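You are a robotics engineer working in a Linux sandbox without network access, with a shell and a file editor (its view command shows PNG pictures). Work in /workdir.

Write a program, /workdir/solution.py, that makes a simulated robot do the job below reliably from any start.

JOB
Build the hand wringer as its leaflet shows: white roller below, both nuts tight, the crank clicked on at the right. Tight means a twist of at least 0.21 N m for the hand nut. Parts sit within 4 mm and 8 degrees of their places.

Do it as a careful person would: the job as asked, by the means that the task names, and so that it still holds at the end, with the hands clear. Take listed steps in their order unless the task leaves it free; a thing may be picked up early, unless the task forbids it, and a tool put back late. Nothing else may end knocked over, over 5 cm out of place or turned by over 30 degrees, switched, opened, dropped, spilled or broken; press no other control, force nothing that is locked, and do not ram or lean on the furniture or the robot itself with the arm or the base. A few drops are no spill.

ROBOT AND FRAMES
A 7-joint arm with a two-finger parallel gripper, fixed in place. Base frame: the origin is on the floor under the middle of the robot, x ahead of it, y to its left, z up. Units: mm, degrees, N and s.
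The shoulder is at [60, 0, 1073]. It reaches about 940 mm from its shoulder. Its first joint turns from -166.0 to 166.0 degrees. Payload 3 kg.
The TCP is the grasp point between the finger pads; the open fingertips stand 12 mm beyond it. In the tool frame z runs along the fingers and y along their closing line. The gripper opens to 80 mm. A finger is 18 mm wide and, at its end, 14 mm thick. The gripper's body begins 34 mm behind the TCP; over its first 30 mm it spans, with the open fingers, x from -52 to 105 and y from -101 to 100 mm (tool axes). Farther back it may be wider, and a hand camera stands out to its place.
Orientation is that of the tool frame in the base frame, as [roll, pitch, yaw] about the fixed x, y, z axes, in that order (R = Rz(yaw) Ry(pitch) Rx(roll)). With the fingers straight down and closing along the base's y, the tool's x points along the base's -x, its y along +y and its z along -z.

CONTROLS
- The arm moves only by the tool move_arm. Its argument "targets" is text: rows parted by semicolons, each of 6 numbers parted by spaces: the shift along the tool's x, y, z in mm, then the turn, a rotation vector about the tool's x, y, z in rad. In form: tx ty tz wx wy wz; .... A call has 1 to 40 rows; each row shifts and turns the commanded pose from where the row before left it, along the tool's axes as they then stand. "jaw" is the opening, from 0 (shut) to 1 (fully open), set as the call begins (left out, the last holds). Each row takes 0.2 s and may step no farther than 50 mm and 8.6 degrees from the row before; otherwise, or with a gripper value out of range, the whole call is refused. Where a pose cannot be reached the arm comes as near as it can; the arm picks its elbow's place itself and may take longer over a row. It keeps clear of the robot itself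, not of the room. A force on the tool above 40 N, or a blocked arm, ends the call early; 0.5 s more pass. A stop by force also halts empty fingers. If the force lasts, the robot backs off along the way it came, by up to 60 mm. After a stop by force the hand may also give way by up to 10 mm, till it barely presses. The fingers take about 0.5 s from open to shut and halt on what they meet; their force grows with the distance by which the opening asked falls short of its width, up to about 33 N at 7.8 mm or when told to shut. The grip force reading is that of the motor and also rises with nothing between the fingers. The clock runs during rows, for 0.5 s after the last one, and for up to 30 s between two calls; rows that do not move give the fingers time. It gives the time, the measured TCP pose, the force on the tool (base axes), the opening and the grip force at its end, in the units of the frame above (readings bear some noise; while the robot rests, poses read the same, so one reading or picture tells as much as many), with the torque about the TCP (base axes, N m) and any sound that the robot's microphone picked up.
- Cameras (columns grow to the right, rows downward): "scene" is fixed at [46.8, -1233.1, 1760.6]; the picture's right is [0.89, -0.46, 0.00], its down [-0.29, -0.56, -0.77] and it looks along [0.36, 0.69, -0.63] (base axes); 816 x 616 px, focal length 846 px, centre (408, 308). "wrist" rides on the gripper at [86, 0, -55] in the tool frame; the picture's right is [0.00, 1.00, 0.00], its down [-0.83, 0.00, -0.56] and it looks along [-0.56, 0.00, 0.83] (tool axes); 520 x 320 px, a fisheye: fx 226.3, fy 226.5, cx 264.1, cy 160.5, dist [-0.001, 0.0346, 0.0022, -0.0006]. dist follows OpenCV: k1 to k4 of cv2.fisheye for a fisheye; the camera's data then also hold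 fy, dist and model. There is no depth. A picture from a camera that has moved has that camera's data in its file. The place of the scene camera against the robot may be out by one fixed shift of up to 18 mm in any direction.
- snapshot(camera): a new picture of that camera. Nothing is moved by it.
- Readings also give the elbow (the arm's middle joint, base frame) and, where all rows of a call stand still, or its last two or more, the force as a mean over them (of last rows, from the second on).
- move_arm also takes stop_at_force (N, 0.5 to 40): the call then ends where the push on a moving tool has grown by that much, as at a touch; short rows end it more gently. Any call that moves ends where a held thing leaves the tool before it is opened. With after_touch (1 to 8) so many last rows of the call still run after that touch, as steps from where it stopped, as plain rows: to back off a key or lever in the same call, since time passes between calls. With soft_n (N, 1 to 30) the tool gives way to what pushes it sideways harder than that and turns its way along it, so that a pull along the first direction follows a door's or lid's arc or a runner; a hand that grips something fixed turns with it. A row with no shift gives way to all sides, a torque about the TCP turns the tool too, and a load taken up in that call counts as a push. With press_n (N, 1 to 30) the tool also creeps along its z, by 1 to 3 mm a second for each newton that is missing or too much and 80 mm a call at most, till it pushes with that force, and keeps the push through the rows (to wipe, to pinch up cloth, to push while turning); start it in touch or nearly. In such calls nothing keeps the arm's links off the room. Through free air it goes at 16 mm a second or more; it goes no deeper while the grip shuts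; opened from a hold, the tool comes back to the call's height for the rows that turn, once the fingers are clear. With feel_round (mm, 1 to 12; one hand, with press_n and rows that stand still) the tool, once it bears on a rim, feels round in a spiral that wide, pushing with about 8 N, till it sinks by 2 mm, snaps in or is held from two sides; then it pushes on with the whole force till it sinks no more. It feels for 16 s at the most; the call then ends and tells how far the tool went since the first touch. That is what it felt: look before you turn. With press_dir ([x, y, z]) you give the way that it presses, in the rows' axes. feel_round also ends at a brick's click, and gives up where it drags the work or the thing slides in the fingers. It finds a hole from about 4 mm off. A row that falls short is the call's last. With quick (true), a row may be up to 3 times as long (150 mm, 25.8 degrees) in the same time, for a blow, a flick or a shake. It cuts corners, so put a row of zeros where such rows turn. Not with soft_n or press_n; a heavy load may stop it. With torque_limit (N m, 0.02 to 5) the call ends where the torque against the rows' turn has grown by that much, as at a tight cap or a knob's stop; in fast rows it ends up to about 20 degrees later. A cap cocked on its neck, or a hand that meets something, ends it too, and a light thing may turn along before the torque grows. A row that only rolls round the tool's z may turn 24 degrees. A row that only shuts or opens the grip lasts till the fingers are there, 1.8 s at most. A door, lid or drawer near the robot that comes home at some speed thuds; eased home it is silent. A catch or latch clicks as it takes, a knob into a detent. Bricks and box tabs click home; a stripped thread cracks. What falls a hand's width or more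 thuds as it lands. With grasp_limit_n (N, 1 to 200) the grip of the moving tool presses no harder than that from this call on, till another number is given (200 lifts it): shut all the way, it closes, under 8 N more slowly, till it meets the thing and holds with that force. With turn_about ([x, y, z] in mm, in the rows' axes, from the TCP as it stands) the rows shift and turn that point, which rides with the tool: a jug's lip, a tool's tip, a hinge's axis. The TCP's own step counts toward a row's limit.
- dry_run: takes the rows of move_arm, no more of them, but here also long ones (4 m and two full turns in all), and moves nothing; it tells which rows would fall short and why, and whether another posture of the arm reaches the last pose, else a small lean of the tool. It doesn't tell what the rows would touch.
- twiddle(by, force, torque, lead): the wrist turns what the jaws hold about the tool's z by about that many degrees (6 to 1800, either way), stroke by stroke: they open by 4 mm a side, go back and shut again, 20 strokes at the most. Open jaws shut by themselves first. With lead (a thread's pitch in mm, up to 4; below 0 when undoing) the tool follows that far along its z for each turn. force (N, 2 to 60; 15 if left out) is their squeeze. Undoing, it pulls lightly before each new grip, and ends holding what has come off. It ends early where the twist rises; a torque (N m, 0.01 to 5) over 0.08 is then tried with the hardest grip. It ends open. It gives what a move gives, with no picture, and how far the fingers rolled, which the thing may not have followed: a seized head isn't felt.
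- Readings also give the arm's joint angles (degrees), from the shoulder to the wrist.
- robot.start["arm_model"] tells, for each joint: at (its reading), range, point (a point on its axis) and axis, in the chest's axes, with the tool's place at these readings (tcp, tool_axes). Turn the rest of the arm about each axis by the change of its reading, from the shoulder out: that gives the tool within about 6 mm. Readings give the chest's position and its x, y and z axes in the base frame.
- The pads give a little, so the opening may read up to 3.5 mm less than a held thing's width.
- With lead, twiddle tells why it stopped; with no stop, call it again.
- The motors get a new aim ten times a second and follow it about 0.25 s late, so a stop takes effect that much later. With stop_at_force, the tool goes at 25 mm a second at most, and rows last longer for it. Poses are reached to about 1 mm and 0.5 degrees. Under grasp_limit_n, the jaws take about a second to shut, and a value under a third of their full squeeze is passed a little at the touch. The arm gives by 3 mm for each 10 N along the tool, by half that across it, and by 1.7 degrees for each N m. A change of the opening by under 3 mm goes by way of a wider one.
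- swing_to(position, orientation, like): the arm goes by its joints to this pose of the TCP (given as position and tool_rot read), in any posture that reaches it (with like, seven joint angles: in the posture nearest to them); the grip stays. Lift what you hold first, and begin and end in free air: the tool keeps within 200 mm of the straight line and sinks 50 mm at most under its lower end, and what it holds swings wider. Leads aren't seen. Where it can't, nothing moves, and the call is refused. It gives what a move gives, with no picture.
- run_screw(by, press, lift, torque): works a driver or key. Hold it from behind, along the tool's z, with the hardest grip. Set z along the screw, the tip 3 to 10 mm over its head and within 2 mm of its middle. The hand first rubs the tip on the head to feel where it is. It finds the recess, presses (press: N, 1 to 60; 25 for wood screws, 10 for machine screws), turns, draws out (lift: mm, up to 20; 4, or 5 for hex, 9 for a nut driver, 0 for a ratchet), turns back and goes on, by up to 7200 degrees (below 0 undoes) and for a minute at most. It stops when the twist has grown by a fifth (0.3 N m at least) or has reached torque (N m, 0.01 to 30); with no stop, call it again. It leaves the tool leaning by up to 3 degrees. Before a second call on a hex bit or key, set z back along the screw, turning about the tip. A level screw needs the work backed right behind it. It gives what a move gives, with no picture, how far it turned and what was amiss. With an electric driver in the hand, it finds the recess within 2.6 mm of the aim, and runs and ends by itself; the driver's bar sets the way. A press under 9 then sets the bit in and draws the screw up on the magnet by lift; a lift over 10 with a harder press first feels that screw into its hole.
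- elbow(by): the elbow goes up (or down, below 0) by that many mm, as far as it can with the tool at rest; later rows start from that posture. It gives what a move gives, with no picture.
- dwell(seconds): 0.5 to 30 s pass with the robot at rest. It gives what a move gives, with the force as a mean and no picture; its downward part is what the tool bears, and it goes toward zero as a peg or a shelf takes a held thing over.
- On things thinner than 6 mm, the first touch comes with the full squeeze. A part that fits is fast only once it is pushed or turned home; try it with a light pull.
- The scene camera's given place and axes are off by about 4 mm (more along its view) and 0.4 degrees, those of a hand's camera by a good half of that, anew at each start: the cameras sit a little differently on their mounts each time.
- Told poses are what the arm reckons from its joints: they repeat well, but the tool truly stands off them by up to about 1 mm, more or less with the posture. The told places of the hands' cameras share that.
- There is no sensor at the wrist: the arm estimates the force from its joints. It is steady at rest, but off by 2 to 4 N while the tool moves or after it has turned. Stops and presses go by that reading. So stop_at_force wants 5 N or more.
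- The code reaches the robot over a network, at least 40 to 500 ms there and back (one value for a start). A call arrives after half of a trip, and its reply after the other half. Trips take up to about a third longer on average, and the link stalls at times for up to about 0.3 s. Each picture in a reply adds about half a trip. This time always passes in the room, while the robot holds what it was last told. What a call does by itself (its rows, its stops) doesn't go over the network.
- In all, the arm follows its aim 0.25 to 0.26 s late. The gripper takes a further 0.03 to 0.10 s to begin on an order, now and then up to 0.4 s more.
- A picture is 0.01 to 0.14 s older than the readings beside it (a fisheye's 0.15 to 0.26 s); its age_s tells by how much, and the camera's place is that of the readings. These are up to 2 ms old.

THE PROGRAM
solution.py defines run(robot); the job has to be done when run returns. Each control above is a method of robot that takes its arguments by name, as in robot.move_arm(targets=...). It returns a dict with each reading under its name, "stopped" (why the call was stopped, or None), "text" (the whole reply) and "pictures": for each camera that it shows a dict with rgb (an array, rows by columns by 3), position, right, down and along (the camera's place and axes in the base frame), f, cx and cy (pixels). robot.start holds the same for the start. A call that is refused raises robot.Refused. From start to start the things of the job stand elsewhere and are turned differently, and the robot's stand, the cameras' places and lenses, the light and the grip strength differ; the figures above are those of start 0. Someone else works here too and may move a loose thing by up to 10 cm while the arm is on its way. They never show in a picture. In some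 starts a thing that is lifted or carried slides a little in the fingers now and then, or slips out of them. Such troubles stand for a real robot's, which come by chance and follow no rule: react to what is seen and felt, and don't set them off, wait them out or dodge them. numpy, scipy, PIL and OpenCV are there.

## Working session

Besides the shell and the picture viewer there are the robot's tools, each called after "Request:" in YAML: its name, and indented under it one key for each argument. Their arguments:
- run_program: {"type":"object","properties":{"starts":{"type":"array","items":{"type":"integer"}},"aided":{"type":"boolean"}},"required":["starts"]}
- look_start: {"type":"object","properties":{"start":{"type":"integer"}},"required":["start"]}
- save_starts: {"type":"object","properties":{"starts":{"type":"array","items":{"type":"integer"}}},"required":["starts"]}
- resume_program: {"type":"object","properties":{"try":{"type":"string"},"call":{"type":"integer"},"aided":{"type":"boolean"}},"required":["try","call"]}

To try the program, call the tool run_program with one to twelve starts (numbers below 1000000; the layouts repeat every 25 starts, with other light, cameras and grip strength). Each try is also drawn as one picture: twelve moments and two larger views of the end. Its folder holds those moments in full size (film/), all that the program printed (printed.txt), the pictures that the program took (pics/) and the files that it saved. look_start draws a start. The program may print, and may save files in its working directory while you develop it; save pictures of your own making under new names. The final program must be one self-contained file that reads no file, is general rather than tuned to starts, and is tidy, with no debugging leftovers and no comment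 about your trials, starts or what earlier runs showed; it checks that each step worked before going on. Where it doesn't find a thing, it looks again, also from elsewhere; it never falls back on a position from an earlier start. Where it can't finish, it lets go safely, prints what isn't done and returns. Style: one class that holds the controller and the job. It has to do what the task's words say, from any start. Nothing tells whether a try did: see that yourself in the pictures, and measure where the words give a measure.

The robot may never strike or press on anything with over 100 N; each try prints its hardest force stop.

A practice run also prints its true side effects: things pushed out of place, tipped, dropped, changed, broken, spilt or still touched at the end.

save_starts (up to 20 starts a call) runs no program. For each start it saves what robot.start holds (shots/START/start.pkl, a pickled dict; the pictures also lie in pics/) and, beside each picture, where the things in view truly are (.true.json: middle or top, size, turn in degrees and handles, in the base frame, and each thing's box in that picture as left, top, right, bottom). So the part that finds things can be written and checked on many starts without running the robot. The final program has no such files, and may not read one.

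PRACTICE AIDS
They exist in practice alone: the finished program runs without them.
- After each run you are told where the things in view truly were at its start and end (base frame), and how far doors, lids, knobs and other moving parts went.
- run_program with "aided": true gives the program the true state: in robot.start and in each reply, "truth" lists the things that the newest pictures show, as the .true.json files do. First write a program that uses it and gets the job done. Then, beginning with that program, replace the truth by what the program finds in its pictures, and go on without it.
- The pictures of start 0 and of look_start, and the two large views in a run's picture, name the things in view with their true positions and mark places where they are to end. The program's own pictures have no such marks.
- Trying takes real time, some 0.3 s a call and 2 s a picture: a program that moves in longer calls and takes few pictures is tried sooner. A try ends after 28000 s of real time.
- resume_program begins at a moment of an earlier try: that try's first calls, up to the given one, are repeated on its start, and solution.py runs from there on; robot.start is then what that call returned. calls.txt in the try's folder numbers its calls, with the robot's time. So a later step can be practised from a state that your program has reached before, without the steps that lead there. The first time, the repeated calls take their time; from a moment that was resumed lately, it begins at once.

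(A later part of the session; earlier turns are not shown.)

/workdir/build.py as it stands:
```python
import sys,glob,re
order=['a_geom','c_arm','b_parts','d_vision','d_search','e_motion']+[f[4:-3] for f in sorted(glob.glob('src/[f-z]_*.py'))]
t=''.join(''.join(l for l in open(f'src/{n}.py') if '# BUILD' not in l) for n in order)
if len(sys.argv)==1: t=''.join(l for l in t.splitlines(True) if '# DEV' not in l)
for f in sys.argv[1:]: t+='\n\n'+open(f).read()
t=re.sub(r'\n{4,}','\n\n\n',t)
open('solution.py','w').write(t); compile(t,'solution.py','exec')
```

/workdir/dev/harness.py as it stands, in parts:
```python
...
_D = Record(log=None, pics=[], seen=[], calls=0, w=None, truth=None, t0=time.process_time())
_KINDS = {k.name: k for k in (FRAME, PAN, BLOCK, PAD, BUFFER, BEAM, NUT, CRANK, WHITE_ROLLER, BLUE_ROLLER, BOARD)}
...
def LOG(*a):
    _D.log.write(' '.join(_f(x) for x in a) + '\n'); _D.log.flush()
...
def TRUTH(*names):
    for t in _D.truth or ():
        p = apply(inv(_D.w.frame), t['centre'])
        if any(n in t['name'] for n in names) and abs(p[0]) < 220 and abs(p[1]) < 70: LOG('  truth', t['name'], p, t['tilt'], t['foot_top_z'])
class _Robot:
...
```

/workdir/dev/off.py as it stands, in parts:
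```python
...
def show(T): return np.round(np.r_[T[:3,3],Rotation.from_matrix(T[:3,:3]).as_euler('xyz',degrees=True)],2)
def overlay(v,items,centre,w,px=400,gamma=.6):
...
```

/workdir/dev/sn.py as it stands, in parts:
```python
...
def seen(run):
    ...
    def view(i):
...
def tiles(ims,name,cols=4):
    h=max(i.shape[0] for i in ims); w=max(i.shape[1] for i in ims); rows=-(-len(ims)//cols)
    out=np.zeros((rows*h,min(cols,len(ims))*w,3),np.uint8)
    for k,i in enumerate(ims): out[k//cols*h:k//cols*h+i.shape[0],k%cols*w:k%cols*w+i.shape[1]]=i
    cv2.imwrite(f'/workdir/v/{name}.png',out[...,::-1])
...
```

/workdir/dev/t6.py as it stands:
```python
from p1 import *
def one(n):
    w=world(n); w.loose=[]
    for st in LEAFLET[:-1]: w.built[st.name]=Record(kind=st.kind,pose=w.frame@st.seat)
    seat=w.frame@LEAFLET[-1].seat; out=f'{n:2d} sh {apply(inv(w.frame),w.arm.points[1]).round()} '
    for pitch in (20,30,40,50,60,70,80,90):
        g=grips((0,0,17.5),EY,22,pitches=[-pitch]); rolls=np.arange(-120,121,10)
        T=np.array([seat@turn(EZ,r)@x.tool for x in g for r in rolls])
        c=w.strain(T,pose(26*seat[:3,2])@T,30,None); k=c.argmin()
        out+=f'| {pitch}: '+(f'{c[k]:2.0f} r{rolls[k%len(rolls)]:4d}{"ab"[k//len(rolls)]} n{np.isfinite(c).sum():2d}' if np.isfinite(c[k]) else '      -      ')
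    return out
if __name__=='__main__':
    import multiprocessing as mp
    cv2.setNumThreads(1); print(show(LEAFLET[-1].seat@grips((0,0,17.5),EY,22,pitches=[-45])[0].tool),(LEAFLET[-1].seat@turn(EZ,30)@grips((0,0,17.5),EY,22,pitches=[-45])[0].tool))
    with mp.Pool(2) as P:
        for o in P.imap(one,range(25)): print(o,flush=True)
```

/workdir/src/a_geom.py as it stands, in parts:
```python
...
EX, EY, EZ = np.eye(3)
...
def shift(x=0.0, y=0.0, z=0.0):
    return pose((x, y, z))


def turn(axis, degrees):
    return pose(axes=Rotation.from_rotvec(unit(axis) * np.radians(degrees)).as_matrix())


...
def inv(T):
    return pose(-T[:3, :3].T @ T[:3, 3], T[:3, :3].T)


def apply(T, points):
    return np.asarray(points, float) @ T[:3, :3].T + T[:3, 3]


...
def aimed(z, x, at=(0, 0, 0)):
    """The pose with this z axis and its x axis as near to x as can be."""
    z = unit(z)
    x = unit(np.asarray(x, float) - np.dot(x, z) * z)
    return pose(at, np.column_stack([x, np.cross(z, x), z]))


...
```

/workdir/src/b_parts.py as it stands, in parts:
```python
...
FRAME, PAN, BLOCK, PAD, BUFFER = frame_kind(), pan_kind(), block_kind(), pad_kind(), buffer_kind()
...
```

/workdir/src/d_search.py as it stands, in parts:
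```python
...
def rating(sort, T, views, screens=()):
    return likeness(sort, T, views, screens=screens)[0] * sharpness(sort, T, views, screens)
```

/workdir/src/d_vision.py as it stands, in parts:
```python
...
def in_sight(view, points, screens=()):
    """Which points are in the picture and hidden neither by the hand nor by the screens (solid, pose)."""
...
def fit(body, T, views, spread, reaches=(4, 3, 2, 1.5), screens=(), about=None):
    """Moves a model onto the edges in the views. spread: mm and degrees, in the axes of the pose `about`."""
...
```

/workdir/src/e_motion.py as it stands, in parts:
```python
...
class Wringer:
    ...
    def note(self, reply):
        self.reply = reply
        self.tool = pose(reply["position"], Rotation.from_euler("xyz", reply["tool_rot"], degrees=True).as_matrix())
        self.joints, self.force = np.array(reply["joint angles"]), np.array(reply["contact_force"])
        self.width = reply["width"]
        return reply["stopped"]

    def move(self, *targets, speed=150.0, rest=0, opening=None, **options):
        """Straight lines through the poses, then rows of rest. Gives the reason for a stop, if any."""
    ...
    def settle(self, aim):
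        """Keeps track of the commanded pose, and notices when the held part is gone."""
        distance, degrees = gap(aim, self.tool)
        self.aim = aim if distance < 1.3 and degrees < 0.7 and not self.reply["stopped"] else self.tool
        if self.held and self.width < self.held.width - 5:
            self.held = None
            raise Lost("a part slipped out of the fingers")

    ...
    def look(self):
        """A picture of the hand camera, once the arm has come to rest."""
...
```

```bash
cd /workdir/dev && sed -i 's/print(show(LEAFLET\[-1\].seat@grips((0,0,17.5),EY,22,pitches=\[-45\])\[0\].tool),/print(/' t6.py; export OMP_NUM_THREADS=1 OPENBLAS_NUM_THREADS=1; time python t6.py
```

```text
[[  0.71   0.    -0.71 171.5 ]
 [  0.35  -0.87   0.35   0.  ]
 [ -0.61  -0.5   -0.61  77.5 ]
 [  0.     0.     0.     1.  ]]
 0 sh [-180. -574.  331.] | 20:       -      | 30:  0 r  30a n 6| 40:  0 r  10a n11| 50:  0 r   0a n10| 60:  0 r -10a n 9| 70:  0 r  50b n 4| 80:  0 r  50b n 2| 90:       -      
 1 sh [ -88. -542.  331.] | 20:  0 r  40a n 9| 30:  0 r -30a n16| 40:  0 r -30a n15| 50:  0 r -30a n14| 60:  0 r -40a n12| 70:  0 r  50b n 5| 80:  0 r  50b n 3| 90:       -      
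 2 sh [-187. -592.  331.] | 20:       -      | 30:  1 r  40a n 4| 40:  0 r  20a n10| 50:  0 r  10a n 9| 60:  0 r   0a n 9| 70:  0 r  50b n 4| 80:  0 r  50b n 2| 90:       -      
 3 sh [ 170. -524.  331.] | 20:  0 r -30b n11| 30:  0 r -30a n17| 40:  0 r -30a n15| 50:  0 r -30a n11| 60:  0 r -30a n 8| 70:  0 r  50b n 3| 80: 12 r  50b n 1| 90:       -      
 4 sh [-138. -641.  331.] | 20:       -      | 30:  0 r  40a n 4| 40:  0 r  20a n10| 50:  0 r  10a n 9| 60:  0 r   0a n 7| 70:  0 r  50b n 4| 80:  0 r  50b n 2| 90:       -      
 5 sh [-270. -584.  331.] | 20:       -      | 30:       -      | 40:       -      | 50:  0 r  30a n 6| 60:  0 r  20a n 7| 70:  0 r  50b n 4| 80:  0 r  50b n 2| 90:       -      
 6 sh [ 210. -584.  331.] | 20:  0 r -40a n11| 30:  0 r -40a n18| 40:  0 r -50a n17| 50:  0 r -50a n15| 60:  0 r -40a n11| 70:  0 r  50b n 6| 80:       -      | 90:       -      
 7 sh [ -38. -641.  331.] | 20:  0 r  40a n 6| 30:  0 r   0a n12| 40:  0 r -10a n12| 50:  0 r -10a n10| 60:  0 r -20a n 9| 70:  0 r  50b n 3| 80:  0 r  50b n 2| 90:       -      
 8 sh [ -38. -641.  331.] | 20:  0 r  40a n 6| 30:  0 r   0a n12| 40:  0 r -10a n12| 50:  0 r -10a n10| 60:  0 r -20a n 9| 70:  0 r  50b n 3| 80:  0 r  50b n 2| 90:       -      
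 9 sh [ 177. -491.  331.] | 20:  0 r -40a n11| 30:  0 r -40a n18| 40:  0 r -50a n18| 50:  0 r -50a n15| 60:  0 r -50a n12| 70:  0 r  50b n 7| 80: 16 r  50b n 2| 90:       -      
10 sh [ -88. -542.  331.] | 20:  0 r  40a n 9| 30:  0 r -30a n16| 40:  0 r -30a n15| 50:  0 r -30a n14| 60:  0 r -40a n12| 70:  0 r  50b n 5| 80:  0 r  50b n 2| 90:       -      
11 sh [ 220. -474.  331.] | 20:  0 r -40a n11| 30:  0 r -40a n18| 40:  0 r -50a n17| 50:  0 r -50a n15| 60:  0 r -50a n12| 70:  0 r  50b n 7| 80: 29 r -50b n 1| 90:       -      
12 sh [  13. -542.  331.] | 20:  0 r  40a n11| 30:  0 r -30a n17| 40:  0 r -30a n15| 50:  0 r -30a n13| 60:  0 r -30a n10| 70:  0 r  50b n 4| 80:  0 r  50b n 2| 90:       -      
13 sh [-138. -592.  331.] | 20:  1 r  40b n 3| 30:  0 r  10a n 8| 40:  0 r   0a n11| 50:  0 r -10a n10| 60:  0 r -10a n 9| 70:  0 r  50b n 4| 80:  0 r  50b n 2| 90:       -      
14 sh [  12. -641.  331.] | 20:  0 r  40a n 8| 30:  0 r -20a n14| 40:  0 r -20a n13| 50:  0 r -20a n10| 60:  0 r -20a n10| 70:  0 r  50b n 3| 80:  0 r  50b n 2| 90:       -      
15 sh [-238. -591.  331.] | 20:       -      | 30:       -      | 40:  0 r  50a n 4| 50:  0 r  20a n 7| 60:  0 r  10a n 7| 70:  0 r  50b n 4| 80:  0 r  50b n 2| 90:       -      
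16 sh [ -88. -642.  331.] | 20:  3 r  40b n 3| 30:  0 r  20a n 8| 40:  0 r   0a n11| 50:  0 r   0a n10| 60:  0 r -10a n 8| 70:  0 r  50b n 3| 80:  0 r  50b n 2| 90:       -      
17 sh [-188. -691.  331.] | 20:       -      | 30:       -      | 40:       -      | 50:  0 r  50a n 4| 60:  0 r  30a n 6| 70:  0 r  50b n 4| 80:  0 r  50b n 2| 90:       -      
18 sh [  12. -641.  331.] | 20:  0 r  40a n 8| 30:  0 r -20a n14| 40:  0 r -20a n13| 50:  0 r -20a n10| 60:  0 r -20a n10| 70:  0 r  50b n 3| 80:  0 r  50b n 2| 90:       -      
19 sh [ -37. -641.  331.] | 20:  0 r  40a n 6| 30:  0 r   0a n12| 40:  0 r -10a n12| 50:  0 r -10a n10| 60:  0 r -20a n 9| 70:  0 r  50b n 3| 80:  0 r  50b n 2| 90:       -      
20 sh [-180. -624.  331.] | 20:       -      | 30:       -      | 40:  0 r  30a n 8| 50:  0 r  10a n 8| 60:  0 r   0a n 8| 70:  0 r  50b n 4| 80:  0 r  50b n 2| 90:       -      
21 sh [ -88. -642.  331.] | 20:  4 r  40b n 3| 30:  0 r  20a n 8| 40:  0 r   0a n11| 50:  0 r   0a n10| 60:  0 r -10a n 8| 70:  0 r  50b n 3| 80:  0 r  50b n 2| 90:       -      
22 sh [ -88. -691.  331.] | 20:       -      | 30:  7 r  40b n 2| 40:  0 r  20a n 8| 50:  0 r  10a n 8| 60:  0 r  10a n 7| 70:  0 r  50b n 4| 80:  0 r  50b n 2| 90:       -      
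23 sh [  12. -641.  331.] | 20:  0 r  40a n 8| 30:  0 r -20a n14| 40:  0 r -20a n13| 50:  0 r -20a n10| 60:  0 r -20a n10| 70:  0 r  50b n 3| 80:  0 r  50b n 2| 90:       -      
24 sh [-188. -542.  331.] | 20: 10 r  40a n 2| 30:  0 r  20a n 8| 40:  0 r   0a n11| 50:  0 r -10a n10| 60:  0 r -20a n10| 70:  0 r  50b n 4| 80:  0 r  50b n 2| 90:       -      
real	0m15.678s
user	0m28.586s
sys	0m0.587s
```

```bash
cd /workdir && sed -i "s/LOG('  truth', t\['name'\], p, t\['tilt'\], t\['foot_top_z'\])/LOG('  truth', t['name'], p, t['tilt'], t['yaw'], t['foot_top_z'])/" dev/harness.py && cat > dev/e3.py <<'EOF'
def EXPERIMENT(w):
    w.move(shift(z=-52) @ w.aim, speed=50, opening=48)
    w.look(); TRUTH('nut'); LOG([t for t in _D.truth if 'nut' in t['name']][-1])
    for tq in (0.3, 0.3, 0.4, 0.4, 0.5, 0.7, 1.0, 1.5):
        w.note(w.robot.twiddle(by=120, lead=1.25, torque=tq)); w.settle(w.tool)
        LOG(w.reply['ft_torque'], w.reply['text'][:0], w.joints)
        w.look(); TRUTH('nut')
EOF
python build.py dev/harness.py dev/e3.py;  echo /workdir/runs/014_start17/state_386.pkl > resume.txt
```

```text
(no output)
```

Request:
resume_program:
  try: "014_start17"
  call: 386
  aided: true

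```text
start 17: the program ran to its end; ended at 1188 s after 18 calls; force stops 0; side effects: none; picture: runs/015_start17/film.png
truly, at the start (base frame, mm): drain pan middle [380.0, 584.0, 752.0], turned -139.0 degrees; bearing block middle [308.0, 415.0, 762.0], turned 86.0 degrees; bearing block middle [206.0, 531.0, 750.0], turned 161.0 degrees; bearing block middle [547.0, 658.0, 750.0], turned -180.0 degrees; bearing block middle [423.0, 399.0, 762.0], turned -114.0 degrees; pressure pad middle [395.0, 334.0, 755.0], turned 154.0 degrees; buffer middle [351.0, 368.0, 752.0], turned 32.0 degrees; pressure pad middle [276.0, 493.0, 755.0], turned 9.0 degrees; buffer middle [333.0, 326.0, 740.0], turned 99.0 degrees; drive roller middle [599.0, 255.0, 765.0], turned 45.0 degrees; top roller middle [537.0, 211.0, 765.0], turned 45.0 degrees; top beam middle [918.0, 37.0, 749.0], turned -139.0 degrees; hand nut middle [801.0, 185.0, 750.0], turned 110.0 degrees; hand nut middle [876.0, 132.0, 750.0], turned 42.0 degrees; crank middle [751.0, 52.0, 771.0], turned -148.0 degrees
truly, at the end (base frame, mm): drain pan middle [682.0, 356.0, 766.0], turned -45.0 degrees; bearing block middle [594.0, 445.0, 848.0], turned -45.0 degrees; bearing block middle [769.0, 267.0, 848.0], turned 135.0 degrees; bearing block middle [769.0, 267.0, 807.0], turned 135.0 degrees; bearing block middle [594.0, 445.0, 807.0], turned 135.0 degrees; pressure pad middle [594.0, 445.0, 881.0], turned -45.0 degrees; drive roller middle [691.0, 347.0, 820.0], turned 45.0 degrees; top roller middle [681.0, 357.0, 861.0], turned 45.0 degrees; top beam middle [682.0, 355.0, 908.0], turned 135.0 degrees; hand nut middle [579.0, 430.0, 923.0], turned 76.0 degrees; hand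 nut middle [784.0, 281.0, 923.0], turned 61.0 degrees; crank middle [751.0, 52.0, 771.0], turned -148.0 degrees; wringer frame middle [682.0, 356.0, 835.0], turned -45.0 degrees; wringer board middle [622.0, 296.0, 747.0], turned -45.0 degrees; wringer leaflet middle [833.0, 522.0, 863.0], turned -48.0 degrees
```

```bash
cd /workdir && ./lh 015 | grep -v 'nut \[-12'
```

```text
   c387 t1005 move_ jaw=0.60 [126.5 20.7 185.2] F [0.71 1.27 2.90] w 48.50  
  truth hand nut [125.5 20.4 180.2] 0 65.00 [915.0, 932.0]
{'name': 'hand nut', 'centre': [784.0, 282.0, 923.0], 'size': [33.0, 33.0, 17.0], 'yaw': 65.0, 'tilt': 0, 'foot_top_z': [915.0, 932.0]}
   c389 t1019 twidd by=120 lead=1.25 torque=0.30 [125.9 20.3 185.1] F [1.98 1.84 2.90] w 49.00 {'stopped': 'the twist at the wrist rose to the torque asked for', 'mean force': [2.45, -0.09, 2.47], 'fingers rolled': 2.0, 'strokes': 2} 
[-0.09, 0.29, -0.21]  [20.9 53.9 0.10 56.4 1.30 70.7 34.6]
  truth hand nut [125.5 20.4 180.2] 0 65.00 [915.0, 932.0]
   c391 t1038 twidd by=120 lead=1.25 torque=0.30 [127.4 20.3 185.2] F [0.92 2.47 4.50] w 50.00 {'mean force': [1.91, 1.4, 4.54], 'fingers rolled': 120.0, 'strokes': 2} 
[-0.3, 0.33, -0.19]  [25.7 54.3 -8.80 56.3 8.80 70.9 91.0]
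  truth hand nut [125.5 20.4 180.2] 0 65.00 [915.0, 932.0]
   c393 t1063 twidd by=120 lead=1.25 torque=0.40 [125.5 21.4 186.9] F [0.99 2.26 5.10] w 48.80 {'mean force': [1.85, 0.88, 4.73], 'fingers rolled': 120.0, 'strokes': 2} 
[-0.29, 0.35, -0.26]  [25.7 53.7 -8.40 57.0 8.60 70.2 90.7]
  truth hand nut [125.5 20.4 180.2] 0 64.00 [915.0, 932.0]
   c395 t1089 twidd by=120 lead=1.25 torque=0.40 [125.4 20.8 186.8] F [0.78 2.61 4.40] w 48.80 {'mean force': [2.14, 1.02, 4.41], 'fingers rolled': 120.0, 'strokes': 2} 
[-0.24, 0.27, -0.22]  [25.5 53.4 -8.10 57.5 8.60 69.9 90.5]
  truth hand nut [125.5 20.4 180.2] 0 64.00 [915.0, 932.0]
   c397 t1115 twidd by=120 lead=1.25 torque=0.50 [126.7 19.4 187.5] F [-0.21 1.77 3.40] w 48.60 {'mean force': [1.19, 1.35, 3.76], 'fingers rolled': 120.0, 'strokes': 2} 
[-0.36, 0.12, -0.24]  [25.4 52.8 -8.00 58.6 8.50 69.1 90.3]
  truth hand nut [125.5 20.4 180.2] 0 63.00 [915.0, 932.0]
   c399 t1139 twidd by=120 lead=1.25 torque=0.70 [127.0 20.3 187.8] F [0.99 1.41 3.20] w 48.60 {'mean force': [1.77, 0.12, 3.91], 'fingers rolled': 120.0, 'strokes': 2} 
[-0.28, 0.13, -0.16]  [25.3 53.0 -7.80 58.2 8.40 69.2 90.4]
  truth hand nut [125.5 20.4 180.2] 0 62.00 [915.0, 932.0]
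   c401 t1164 twidd by=120 lead=1.25 torque=1.00 [127.3 20.8 188.2] F [0.56 1.84 3.50] w 48.60 {'mean force': [1.07, 0.34, 3.88], 'fingers rolled': 120.0, 'strokes': 2} 
[-0.33, 0.04, -0.07]  [25.2 53.2 -7.70 57.9 8.40 69.4 90.6]
  truth hand nut [125.5 20.4 180.2] 0 62.00 [915.0, 932.0]
   c403 t1188 twidd by=120 lead=1.25 torque=1.50 [125.6 20.5 189.2] F [-0.07 2.61 4.00] w 48.60 {'mean force': [1.79, 1.39, 4.36], 'fingers rolled': 120.0, 'strokes': 2} 
[-0.5, 0.13, -0.12]  [25.3 52.8 -7.70 58.5 8.40 69.2 90.8]
  truth hand nut [126.2 19.7 180.2] 0 61.00 [915.0, 932.0]
```

```bash
cd /workdir && cat > dev/e3.py <<'EOF'
def EXPERIMENT(w):
    w.move(shift(z=-52) @ w.aim, speed=50, opening=40)
    def rolls(name, steps):
        out = []
        for a in steps:
            w.move(w.aim @ turn(EZ, a), rest=2); out.append(w.reply['ft_torque'][2])
        LOG('ROLL', name, np.array(out), w.width, w.reply['grip_force'])
    w.look(); TRUTH('nut')
    rolls('back', [-20, -20])
    rolls('free', [3, 3, 3, 3, 5, 5])
    w.move(rest=3, opening=0)
    rolls('held', [0, 1, 1, 2, 2, 3, 5, 5, 10])
    w.look(); TRUTH('nut')
    w.move(rest=3, opening=40)
    rolls('free', [0, 0, 3, 3, 5])
    rolls('back', [-20, -20])
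    rolls('free', [10])
    w.move(rest=3, opening=0)
    for k in range(3):
        w.move(w.aim @ turn(EZ, 10)); LOG('ROLL', w.reply['ft_torque'])
    w.note(w.robot.dwell(seconds=2)); LOG('ROLL dwell', w.reply['ft_torque'])
    for lim in (0.15, 0.2, 0.25, 0.3, 0.35, 0.4, 0.5):
        w.move(rest=3, opening=40); w.move(w.aim @ turn(EZ, -20), w.aim @ turn(EZ, -10)); a = w.reply['ft_torque'][2]; w.move(rest=3, opening=0); q = w.joints[6]
        w.move(*[w.aim @ turn(EZ, a) for a in range(1, 16)], torque_limit=lim); LOG('ROLL lim', lim, a, w.reply['ft_torque'][2], w.joints[6] - q, w.reply['stopped'])
    w.move(rest=3, opening=40)
    w.look(); TRUTH('nut')
EOF
python build.py dev/harness.py dev/e3.py
```

```text
(no output)
```

Request:
resume_program:
  try: "014_start17"
  call: 386
  aided: true

```text
start 17: the program ran to its end; ended at 1102 s after 65 calls; force stops 0; side effects: none; picture: runs/016_start17/film.png
truly, at the start (base frame, mm): drain pan middle [380.0, 584.0, 752.0], turned -139.0 degrees; bearing block middle [308.0, 415.0, 762.0], turned 86.0 degrees; bearing block middle [206.0, 531.0, 750.0], turned 161.0 degrees; bearing block middle [547.0, 658.0, 750.0], turned -180.0 degrees; bearing block middle [423.0, 399.0, 762.0], turned -114.0 degrees; pressure pad middle [395.0, 334.0, 755.0], turned 154.0 degrees; buffer middle [351.0, 368.0, 752.0], turned 32.0 degrees; pressure pad middle [276.0, 493.0, 755.0], turned 9.0 degrees; buffer middle [333.0, 326.0, 740.0], turned 99.0 degrees; drive roller middle [599.0, 255.0, 765.0], turned 45.0 degrees; top roller middle [537.0, 211.0, 765.0], turned 45.0 degrees; top beam middle [918.0, 37.0, 749.0], turned -139.0 degrees; hand nut middle [801.0, 185.0, 750.0], turned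 110.0 degrees; hand nut middle [876.0, 132.0, 750.0], turned 42.0 degrees; crank middle [751.0, 52.0, 771.0], turned -148.0 degrees
truly, at the end (base frame, mm): drain pan middle [682.0, 357.0, 766.0], turned -45.0 degrees; bearing block middle [594.0, 445.0, 848.0], turned -45.0 degrees; bearing block middle [770.0, 267.0, 848.0], turned 135.0 degrees; bearing block middle [770.0, 267.0, 807.0], turned 135.0 degrees; bearing block middle [594.0, 445.0, 807.0], turned 135.0 degrees; pressure pad middle [594.0, 445.0, 881.0], turned -45.0 degrees; drive roller middle [692.0, 347.0, 820.0], turned 45.0 degrees; top roller middle [681.0, 357.0, 861.0], turned 45.0 degrees; top beam middle [683.0, 356.0, 908.0], turned 135.0 degrees; hand nut middle [579.0, 430.0, 923.0], turned 76.0 degrees; hand nut middle [784.0, 282.0, 923.0], turned 48.0 degrees; crank middle [751.0, 52.0, 771.0], turned -148.0 degrees; wringer frame middle [682.0, 356.0, 835.0], turned -45.0 degrees; wringer board middle [622.0, 296.0, 747.0], turned -45.0 degrees; wringer leaflet middle [833.0, 522.0, 863.0], turned -48.0 degrees
```

```bash
cd /workdir && ./lh 016 'ROLL|truth' | grep -v 'nut \[-12'
```

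```text
  truth hand nut [125.5 20.4 180.2] 0 65.00 [915.0, 932.0]
ROLL back [-0.12 -0.06] 39.50 0.10
ROLL free [-0.18 -0.13 -0.08 -0.05 -0.15 -0.17] 39.50 0.00
ROLL held [0.12 0.34 0.11 0.13 0.05 0.22 0.22 -0.07 0.09] 31.40 44.20
  truth hand nut [125.5 20.4 180.2] 0 56.00 [915.0, 932.0]
ROLL free [-0.19 -0.20 -0.07 -0.29 -0.18] 40.50 0.40
ROLL back [-0.10 -0.12] 40.50 0.00
ROLL free [-0.09] 40.30 0.00
ROLL [-0.23, 0.2, 0.19]
ROLL [-0.58, 0.36, 0.51]
ROLL [-0.22, 0.19, 0.46]
ROLL dwell [0.12, 0.01, 0.02]
ROLL lim 0.15 -0.07 -0.37 1.80 stopped in row 4: the torque grew by the amount asked
ROLL lim 0.20 -0.08 -0.13 0.70 stopped in row 3: the torque grew by the amount asked
ROLL lim 0.25 0.05 0.13 0.20 stopped in row 2: the torque grew by the amount asked
ROLL lim 0.30 0.12 -0.33 0.90 stopped in row 3: the torque grew by the amount asked
ROLL lim 0.35 0.27 -0.20 12.30 stopped in row 15: the torque grew by the amount asked
ROLL lim 0.40 -0.18 -0.11 0.90 stopped in row 3: the torque grew by the amount asked
ROLL lim 0.50 -0.03 0.30 13.50 None
  truth hand nut [125.5 20.4 180.2] 0 48.00 [915.0, 932.0]
```

```bash
cd /workdir && cat > dev/e3.py <<'EOF'
def EXPERIMENT(w):
    w.move(shift(z=-52) @ w.aim, speed=50, opening=40)
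    def yaw():
        w.look(); return [t['yaw'] for t in _D.truth if 'nut' in t['name']][-1]
    def rolls(steps):
        out = []
        for a in steps:
            w.move(w.aim @ turn(EZ, a)); out.append(w.reply['ft_torque'][2])
            if w.reply.get('heard'): LOG('ROLL heard', w.reply['heard'])
        return np.array(out)
    home = w.frame @ shift(125.5, 20.4, 187) @ aimed(-EZ, inv(w.frame)[:3, :3] @ w.aim[:3, 0]) @ turn(EZ, -40)
    LOG('ROLL', yaw())
    for k in range(12):
        w.move(rest=1, opening=40); w.move(home @ turn(EZ, -40))
        a = rolls([10] * 4); w.move(rest=3, opening=0); b = rolls([10] * 6)
        LOG('ROLL', a, b, b[1:].mean() - a.mean(), yaw(), w.width, w.force)
    w.move(rest=1, opening=40); w.move(home); w.move(rest=3, opening=0)
    for k in range(6):
        b = rolls([-8] * 3); LOG('ROLL undo', b, yaw())
    for k in range(10):
        b = rolls([6] * 3); LOG('ROLL redo', b, yaw())
    w.move(rest=3, opening=40)
EOF
python build.py dev/harness.py dev/e3.py
```

```text
(no output)
```

Request:
resume_program:
  try: "014_start17"
  call: 386
  aided: true

```text
start 17: the program ran to its end; ended at 1290 s after 238 calls; force stops 0; side effects: none; picture: runs/017_start17/film.png
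truly, at the start (base frame, mm): drain pan middle [380.0, 584.0, 752.0], turned -139.0 degrees; bearing block middle [308.0, 415.0, 762.0], turned 86.0 degrees; bearing block middle [206.0, 531.0, 750.0], turned 161.0 degrees; bearing block middle [547.0, 658.0, 750.0], turned -180.0 degrees; bearing block middle [423.0, 399.0, 762.0], turned -114.0 degrees; pressure pad middle [395.0, 334.0, 755.0], turned 154.0 degrees; buffer middle [351.0, 368.0, 752.0], turned 32.0 degrees; pressure pad middle [276.0, 493.0, 755.0], turned 9.0 degrees; buffer middle [333.0, 326.0, 740.0], turned 99.0 degrees; drive roller middle [599.0, 255.0, 765.0], turned 45.0 degrees; top roller middle [537.0, 211.0, 765.0], turned 45.0 degrees; top beam middle [918.0, 37.0, 749.0], turned -139.0 degrees; hand nut middle [801.0, 185.0, 750.0], turned 110.0 degrees; hand nut middle [876.0, 132.0, 750.0], turned 42.0 degrees; crank middle [751.0, 52.0, 771.0], turned -148.0 degrees
truly, at the end (base frame, mm): drain pan middle [682.0, 357.0, 766.0], turned -45.0 degrees; bearing block middle [593.0, 446.0, 848.0], turned -45.0 degrees; bearing block middle [769.0, 268.0, 848.0], turned 135.0 degrees; bearing block middle [769.0, 268.0, 807.0], turned 135.0 degrees; bearing block middle [593.0, 445.0, 807.0], turned 135.0 degrees; pressure pad middle [594.0, 445.0, 881.0], turned -45.0 degrees; drive roller middle [691.0, 348.0, 820.0], turned 45.0 degrees; top roller middle [681.0, 357.0, 861.0], turned 45.0 degrees; top beam middle [682.0, 356.0, 908.0], turned 135.0 degrees; hand nut middle [579.0, 431.0, 923.0], turned 76.0 degrees; hand nut middle [784.0, 282.0, 923.0], turned 38.0 degrees; crank middle [750.0, 52.0, 771.0], turned -148.0 degrees; wringer frame middle [681.0, 356.0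, 835.0], turned -45.0 degrees; wringer board middle [621.0, 297.0, 747.0], turned -45.0 degrees; wringer leaflet middle [833.0, 522.0, 863.0], turned -48.0 degrees
```

```bash
cd /workdir && ./lh 017 'ROLL|truth' | grep -v 'nut \[-12'
```

```text
ROLL 65.00
ROLL [-0.09 -0.05 -0.11 -0.06] [0.31 0.52 0.64 0.49 0.13 0.62] 0.56 48.00 31.40 [-3.30 0.70 4.30]
ROLL [-0.05 -0.03 -0.03 0.09] [0.53 0.06 0.72 0.37 0.19 0.73] 0.42 46.00 31.50 [4.10 1.90 2.60]
ROLL [-0.14 -0.17 -0.04 -0.09] [0.44 0.24 0.51 0.30 0.29 0.25] 0.43 45.00 31.40 [0.50 -1.00 5.10]
ROLL [-0.10 -0.04 0.02 -0.14] [0.61 0.23 0.10 0.57 0.14 0.02] 0.28 44.00 31.40 [3.20 0.80 4.80]
ROLL [-0.01 -0.09 -0.05 -0.08] [0.53 0.11 0.14 0.28 0.21 0.25] 0.26 43.00 31.40 [6.20 1.80 1.80]
ROLL [-0.01 -0.14 -0.18 -0.14] [0.61 0.49 -0.16 0.50 0.23 -0.01] 0.33 42.00 31.50 [2.10 1.00 2.50]
ROLL [-0.13 0.00 -0.05 -0.02] [0.70 0.16 0.08 0.52 0.39 -0.03] 0.27 41.00 31.50 [-0.50 0.30 4.20]
ROLL [0.14 0.01 0.05 -0.04] [0.71 0.26 -0.09 0.70 0.41 0.04] 0.22 40.00 31.50 [0.00 -0.10 3.60]
ROLL [-0.17 -0.03 -0.03 -0.10] [0.70 0.62 0.28 0.53 0.39 0.03] 0.45 39.00 31.70 [1.70 0.80 4.40]
ROLL [0.04 -0.08 -0.02 -0.10] [0.65 0.36 0.24 0.78 0.50 0.25] 0.47 38.00 31.70 [5.10 1.20 2.50]
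ROLL [-0.03 -0.06 -0.03 -0.09] [0.70 0.16 0.20 0.75 0.37 0.21] 0.39 37.00 31.90 [2.60 1.80 3.10]
ROLL [0.05 0.00 0.02 -0.01] [0.69 0.39 0.17 0.70 0.44 0.25] 0.38 36.00 31.90 [3.40 0.20 4.00]
ROLL undo [-0.66 -0.10 -0.72] 37.00
ROLL undo [-0.66 -0.40 -0.38] 38.00
ROLL undo [-0.66 -0.46 -0.37] 39.00
ROLL undo [-0.04 -0.64 -0.56] 40.00
ROLL undo [-0.42 -0.09 -0.49] 41.00
ROLL undo [-0.45 -0.35 -0.02] 42.00
ROLL redo [0.55 0.27 0.39] 41.00
ROLL redo [0.18 0.78 0.75] 41.00
ROLL redo [0.67 0.49 0.48] 40.00
ROLL redo [0.78 0.73 0.51] 40.00
ROLL redo [0.39 0.03 0.59] 40.00
ROLL redo [0.49 0.56 0.37] 39.00
ROLL redo [0.43 0.63 0.74] 39.00
ROLL redo [0.44 0.15 -0.03] 38.00
ROLL redo [0.23 0.71 0.48] 38.00
ROLL redo [0.22 -0.06 0.18] 38.00
```

```bash
cd /workdir/dev && cat > t7.py <<'EOF'
from sn import *
for run in ('010_start4','010_start21','008_start17'):
    D=seen(run); built=[]; ims=[]
    for what,kind,T,idx in D.seen:
        if what!='built': continue
        k=S._KINDS[kind]; v=D.view(idx[0]); scr=[(FRAME.body,D.frame)]+built
        F=fit(k.body,T,[v],(1,1,2,.5,.5,1),(3,2,1.5),scr)
        r=[rating(k,fit(k.body,shift(z=dz)@T,[v],(1,1,.5,.5,.5,1),(2,1.5),scr),[v],scr) for dz in (0,4,8,15,30)]
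        core=apply(T,k.core); vis=in_sight(v,core,scr)
        print(f'{kind:14s} camX {apply(inv(D.frame),v.eye[:3,3]).round()} vis {vis.mean():.2f}',np.array(r),show(inv(T)@F)[:3])
        built.append((k.body,T)); ims.append(overlay(v,[(k.body,F)],apply(T,k.middle),k.size.max()*1.25+35,250))
tiles(ims,'a',6)
EOF
python t7.py
```

```text
drain pan      camX [-85.   1. 118.] vis 0.90 [0.33 0.34 0.21 0.16 0.1 ] [ 0.25 -0.29 -0.11]
bearing block  camX [-126.  -87.  268.] vis 0.10 [0.33 0.29 0.26 0.2  0.07] [-0.13 -0.06 -0.13]
bearing block  camX [124. -86. 270.] vis 0.12 [0.34 0.3  0.28 0.26 0.1 ] [0.37 0.05 0.11]
white roller   camX [-80.   0. 180.] vis 0.90 [0.78 0.39 0.11 0.03 0.08] [-0.13 -0.42  0.79]
bearing block  camX [-126.  -86.  270.] vis 0.22 [0.29 0.21 0.16 0.07 0.05] [-0.09  0.04 -0.07]
bearing block  camX [124. -87. 270.] vis 0.22 [0.37 0.21 0.13 0.06 0.05] [ 0.29 -0.13 -0.31]
blue roller    camX [ 86.  -1. 222.] vis 0.95 [0.63 0.28 0.03 0.06 0.02] [-0.04  0.09  0.47]
pressure pad   camX [-124.   86.  256.] vis 0.60 [0.35 0.22 0.11 0.05 0.02] [-0.35  0.14  0.1 ]
pressure pad   camX [125. -85. 258.] vis 0.50 [0.27 0.18 0.13 0.07 0.04] [0.19 0.07 0.27]
drain pan      camX [-87.  -5. 119.] vis 0.88 [0.29 0.33 0.24 0.15 0.1 ] [ 0.15 -0.38  1.56]
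bearing block  camX [-127.   84.  270.] vis 0.17 [0.18 0.15 0.14 0.09 0.15] [ 0.    0.07 -0.07]
bearing block  camX [125. -85. 271.] vis 0.12 [0.28 0.24 0.2  0.16 0.1 ] [-0.1   0.09 -0.01]
white roller   camX [-78.  -1. 180.] vis 0.90 [0.76 0.36 0.07 0.02 0.09] [0.02 0.07 0.21]
bearing block  camX [-124.  -85.  270.] vis 0.23 [0.27 0.2  0.15 0.09 0.05] [0.01 0.12 0.35]
bearing block  camX [126. -85. 270.] vis 0.25 [0.34 0.21 0.11 0.05 0.06] [0.21 0.14 0.23]
blue roller    camX [ 84.   1. 221.] vis 0.93 [0.59 0.24 0.07 0.02 0.07] [-0.04 -0.12 -0.09]
pressure pad   camX [-125.  -84.  255.] vis 0.30 [0.24 0.17 0.08 0.06 0.04] [ 0.09 -0.11  0.28]
drain pan      camX [-90.   0. 122.] vis 1.00 [0.34 0.4  0.21 0.17 0.13] [ 0.48 -0.41 -0.7 ]
bearing block  camX [-124.  -92.  273.] vis 0.18 [0.35 0.31 0.29 0.2  0.08] [-0.09 -0.01 -0.08]
bearing block  camX [125. -91. 274.] vis 0.12 [0.33 0.28 0.25 0.22 0.07] [-0.17 -0.06 -0.14]
white roller   camX [-85.   0. 184.] vis 0.90 [0.78 0.36 0.16 0.02 0.07] [-0.02  0.22  0.43]
bearing block  camX [-125.  -90.  275.] vis 0.23 [0.27 0.2  0.16 0.1  0.07] [-0.19  0.13  0.33]
bearing block  camX [125. -91. 275.] vis 0.25 [0.31 0.19 0.12 0.12 0.07] [-0.13  0.08  0.18]
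blue roller    camX [ 90.  -1. 225.] vis 0.97 [0.62 0.3  0.13 0.05 0.06] [-0.04 -0.13  0.39]
pressure pad   camX [-125.   90.  263.] vis 0.62 [0.3  0.21 0.1  0.04 0.03] [-0.49  0.22  0.02]
pressure pad   camX [127. -93. 250.] vis 0.40 [0.18 0.11 0.06 0.05 0.04] [-0.31 -0.06  0.28]
buffer         camX [-125.  -88.  265.] vis 0.33 [0.27 0.12 0.08 0.03 0.02] [0.02 0.24 0.66]
buffer         camX [126. -92. 263.] vis 0.72 [0.42 0.09 0.1  0.06 0.02] [-0.    0.05 -0.12]
```

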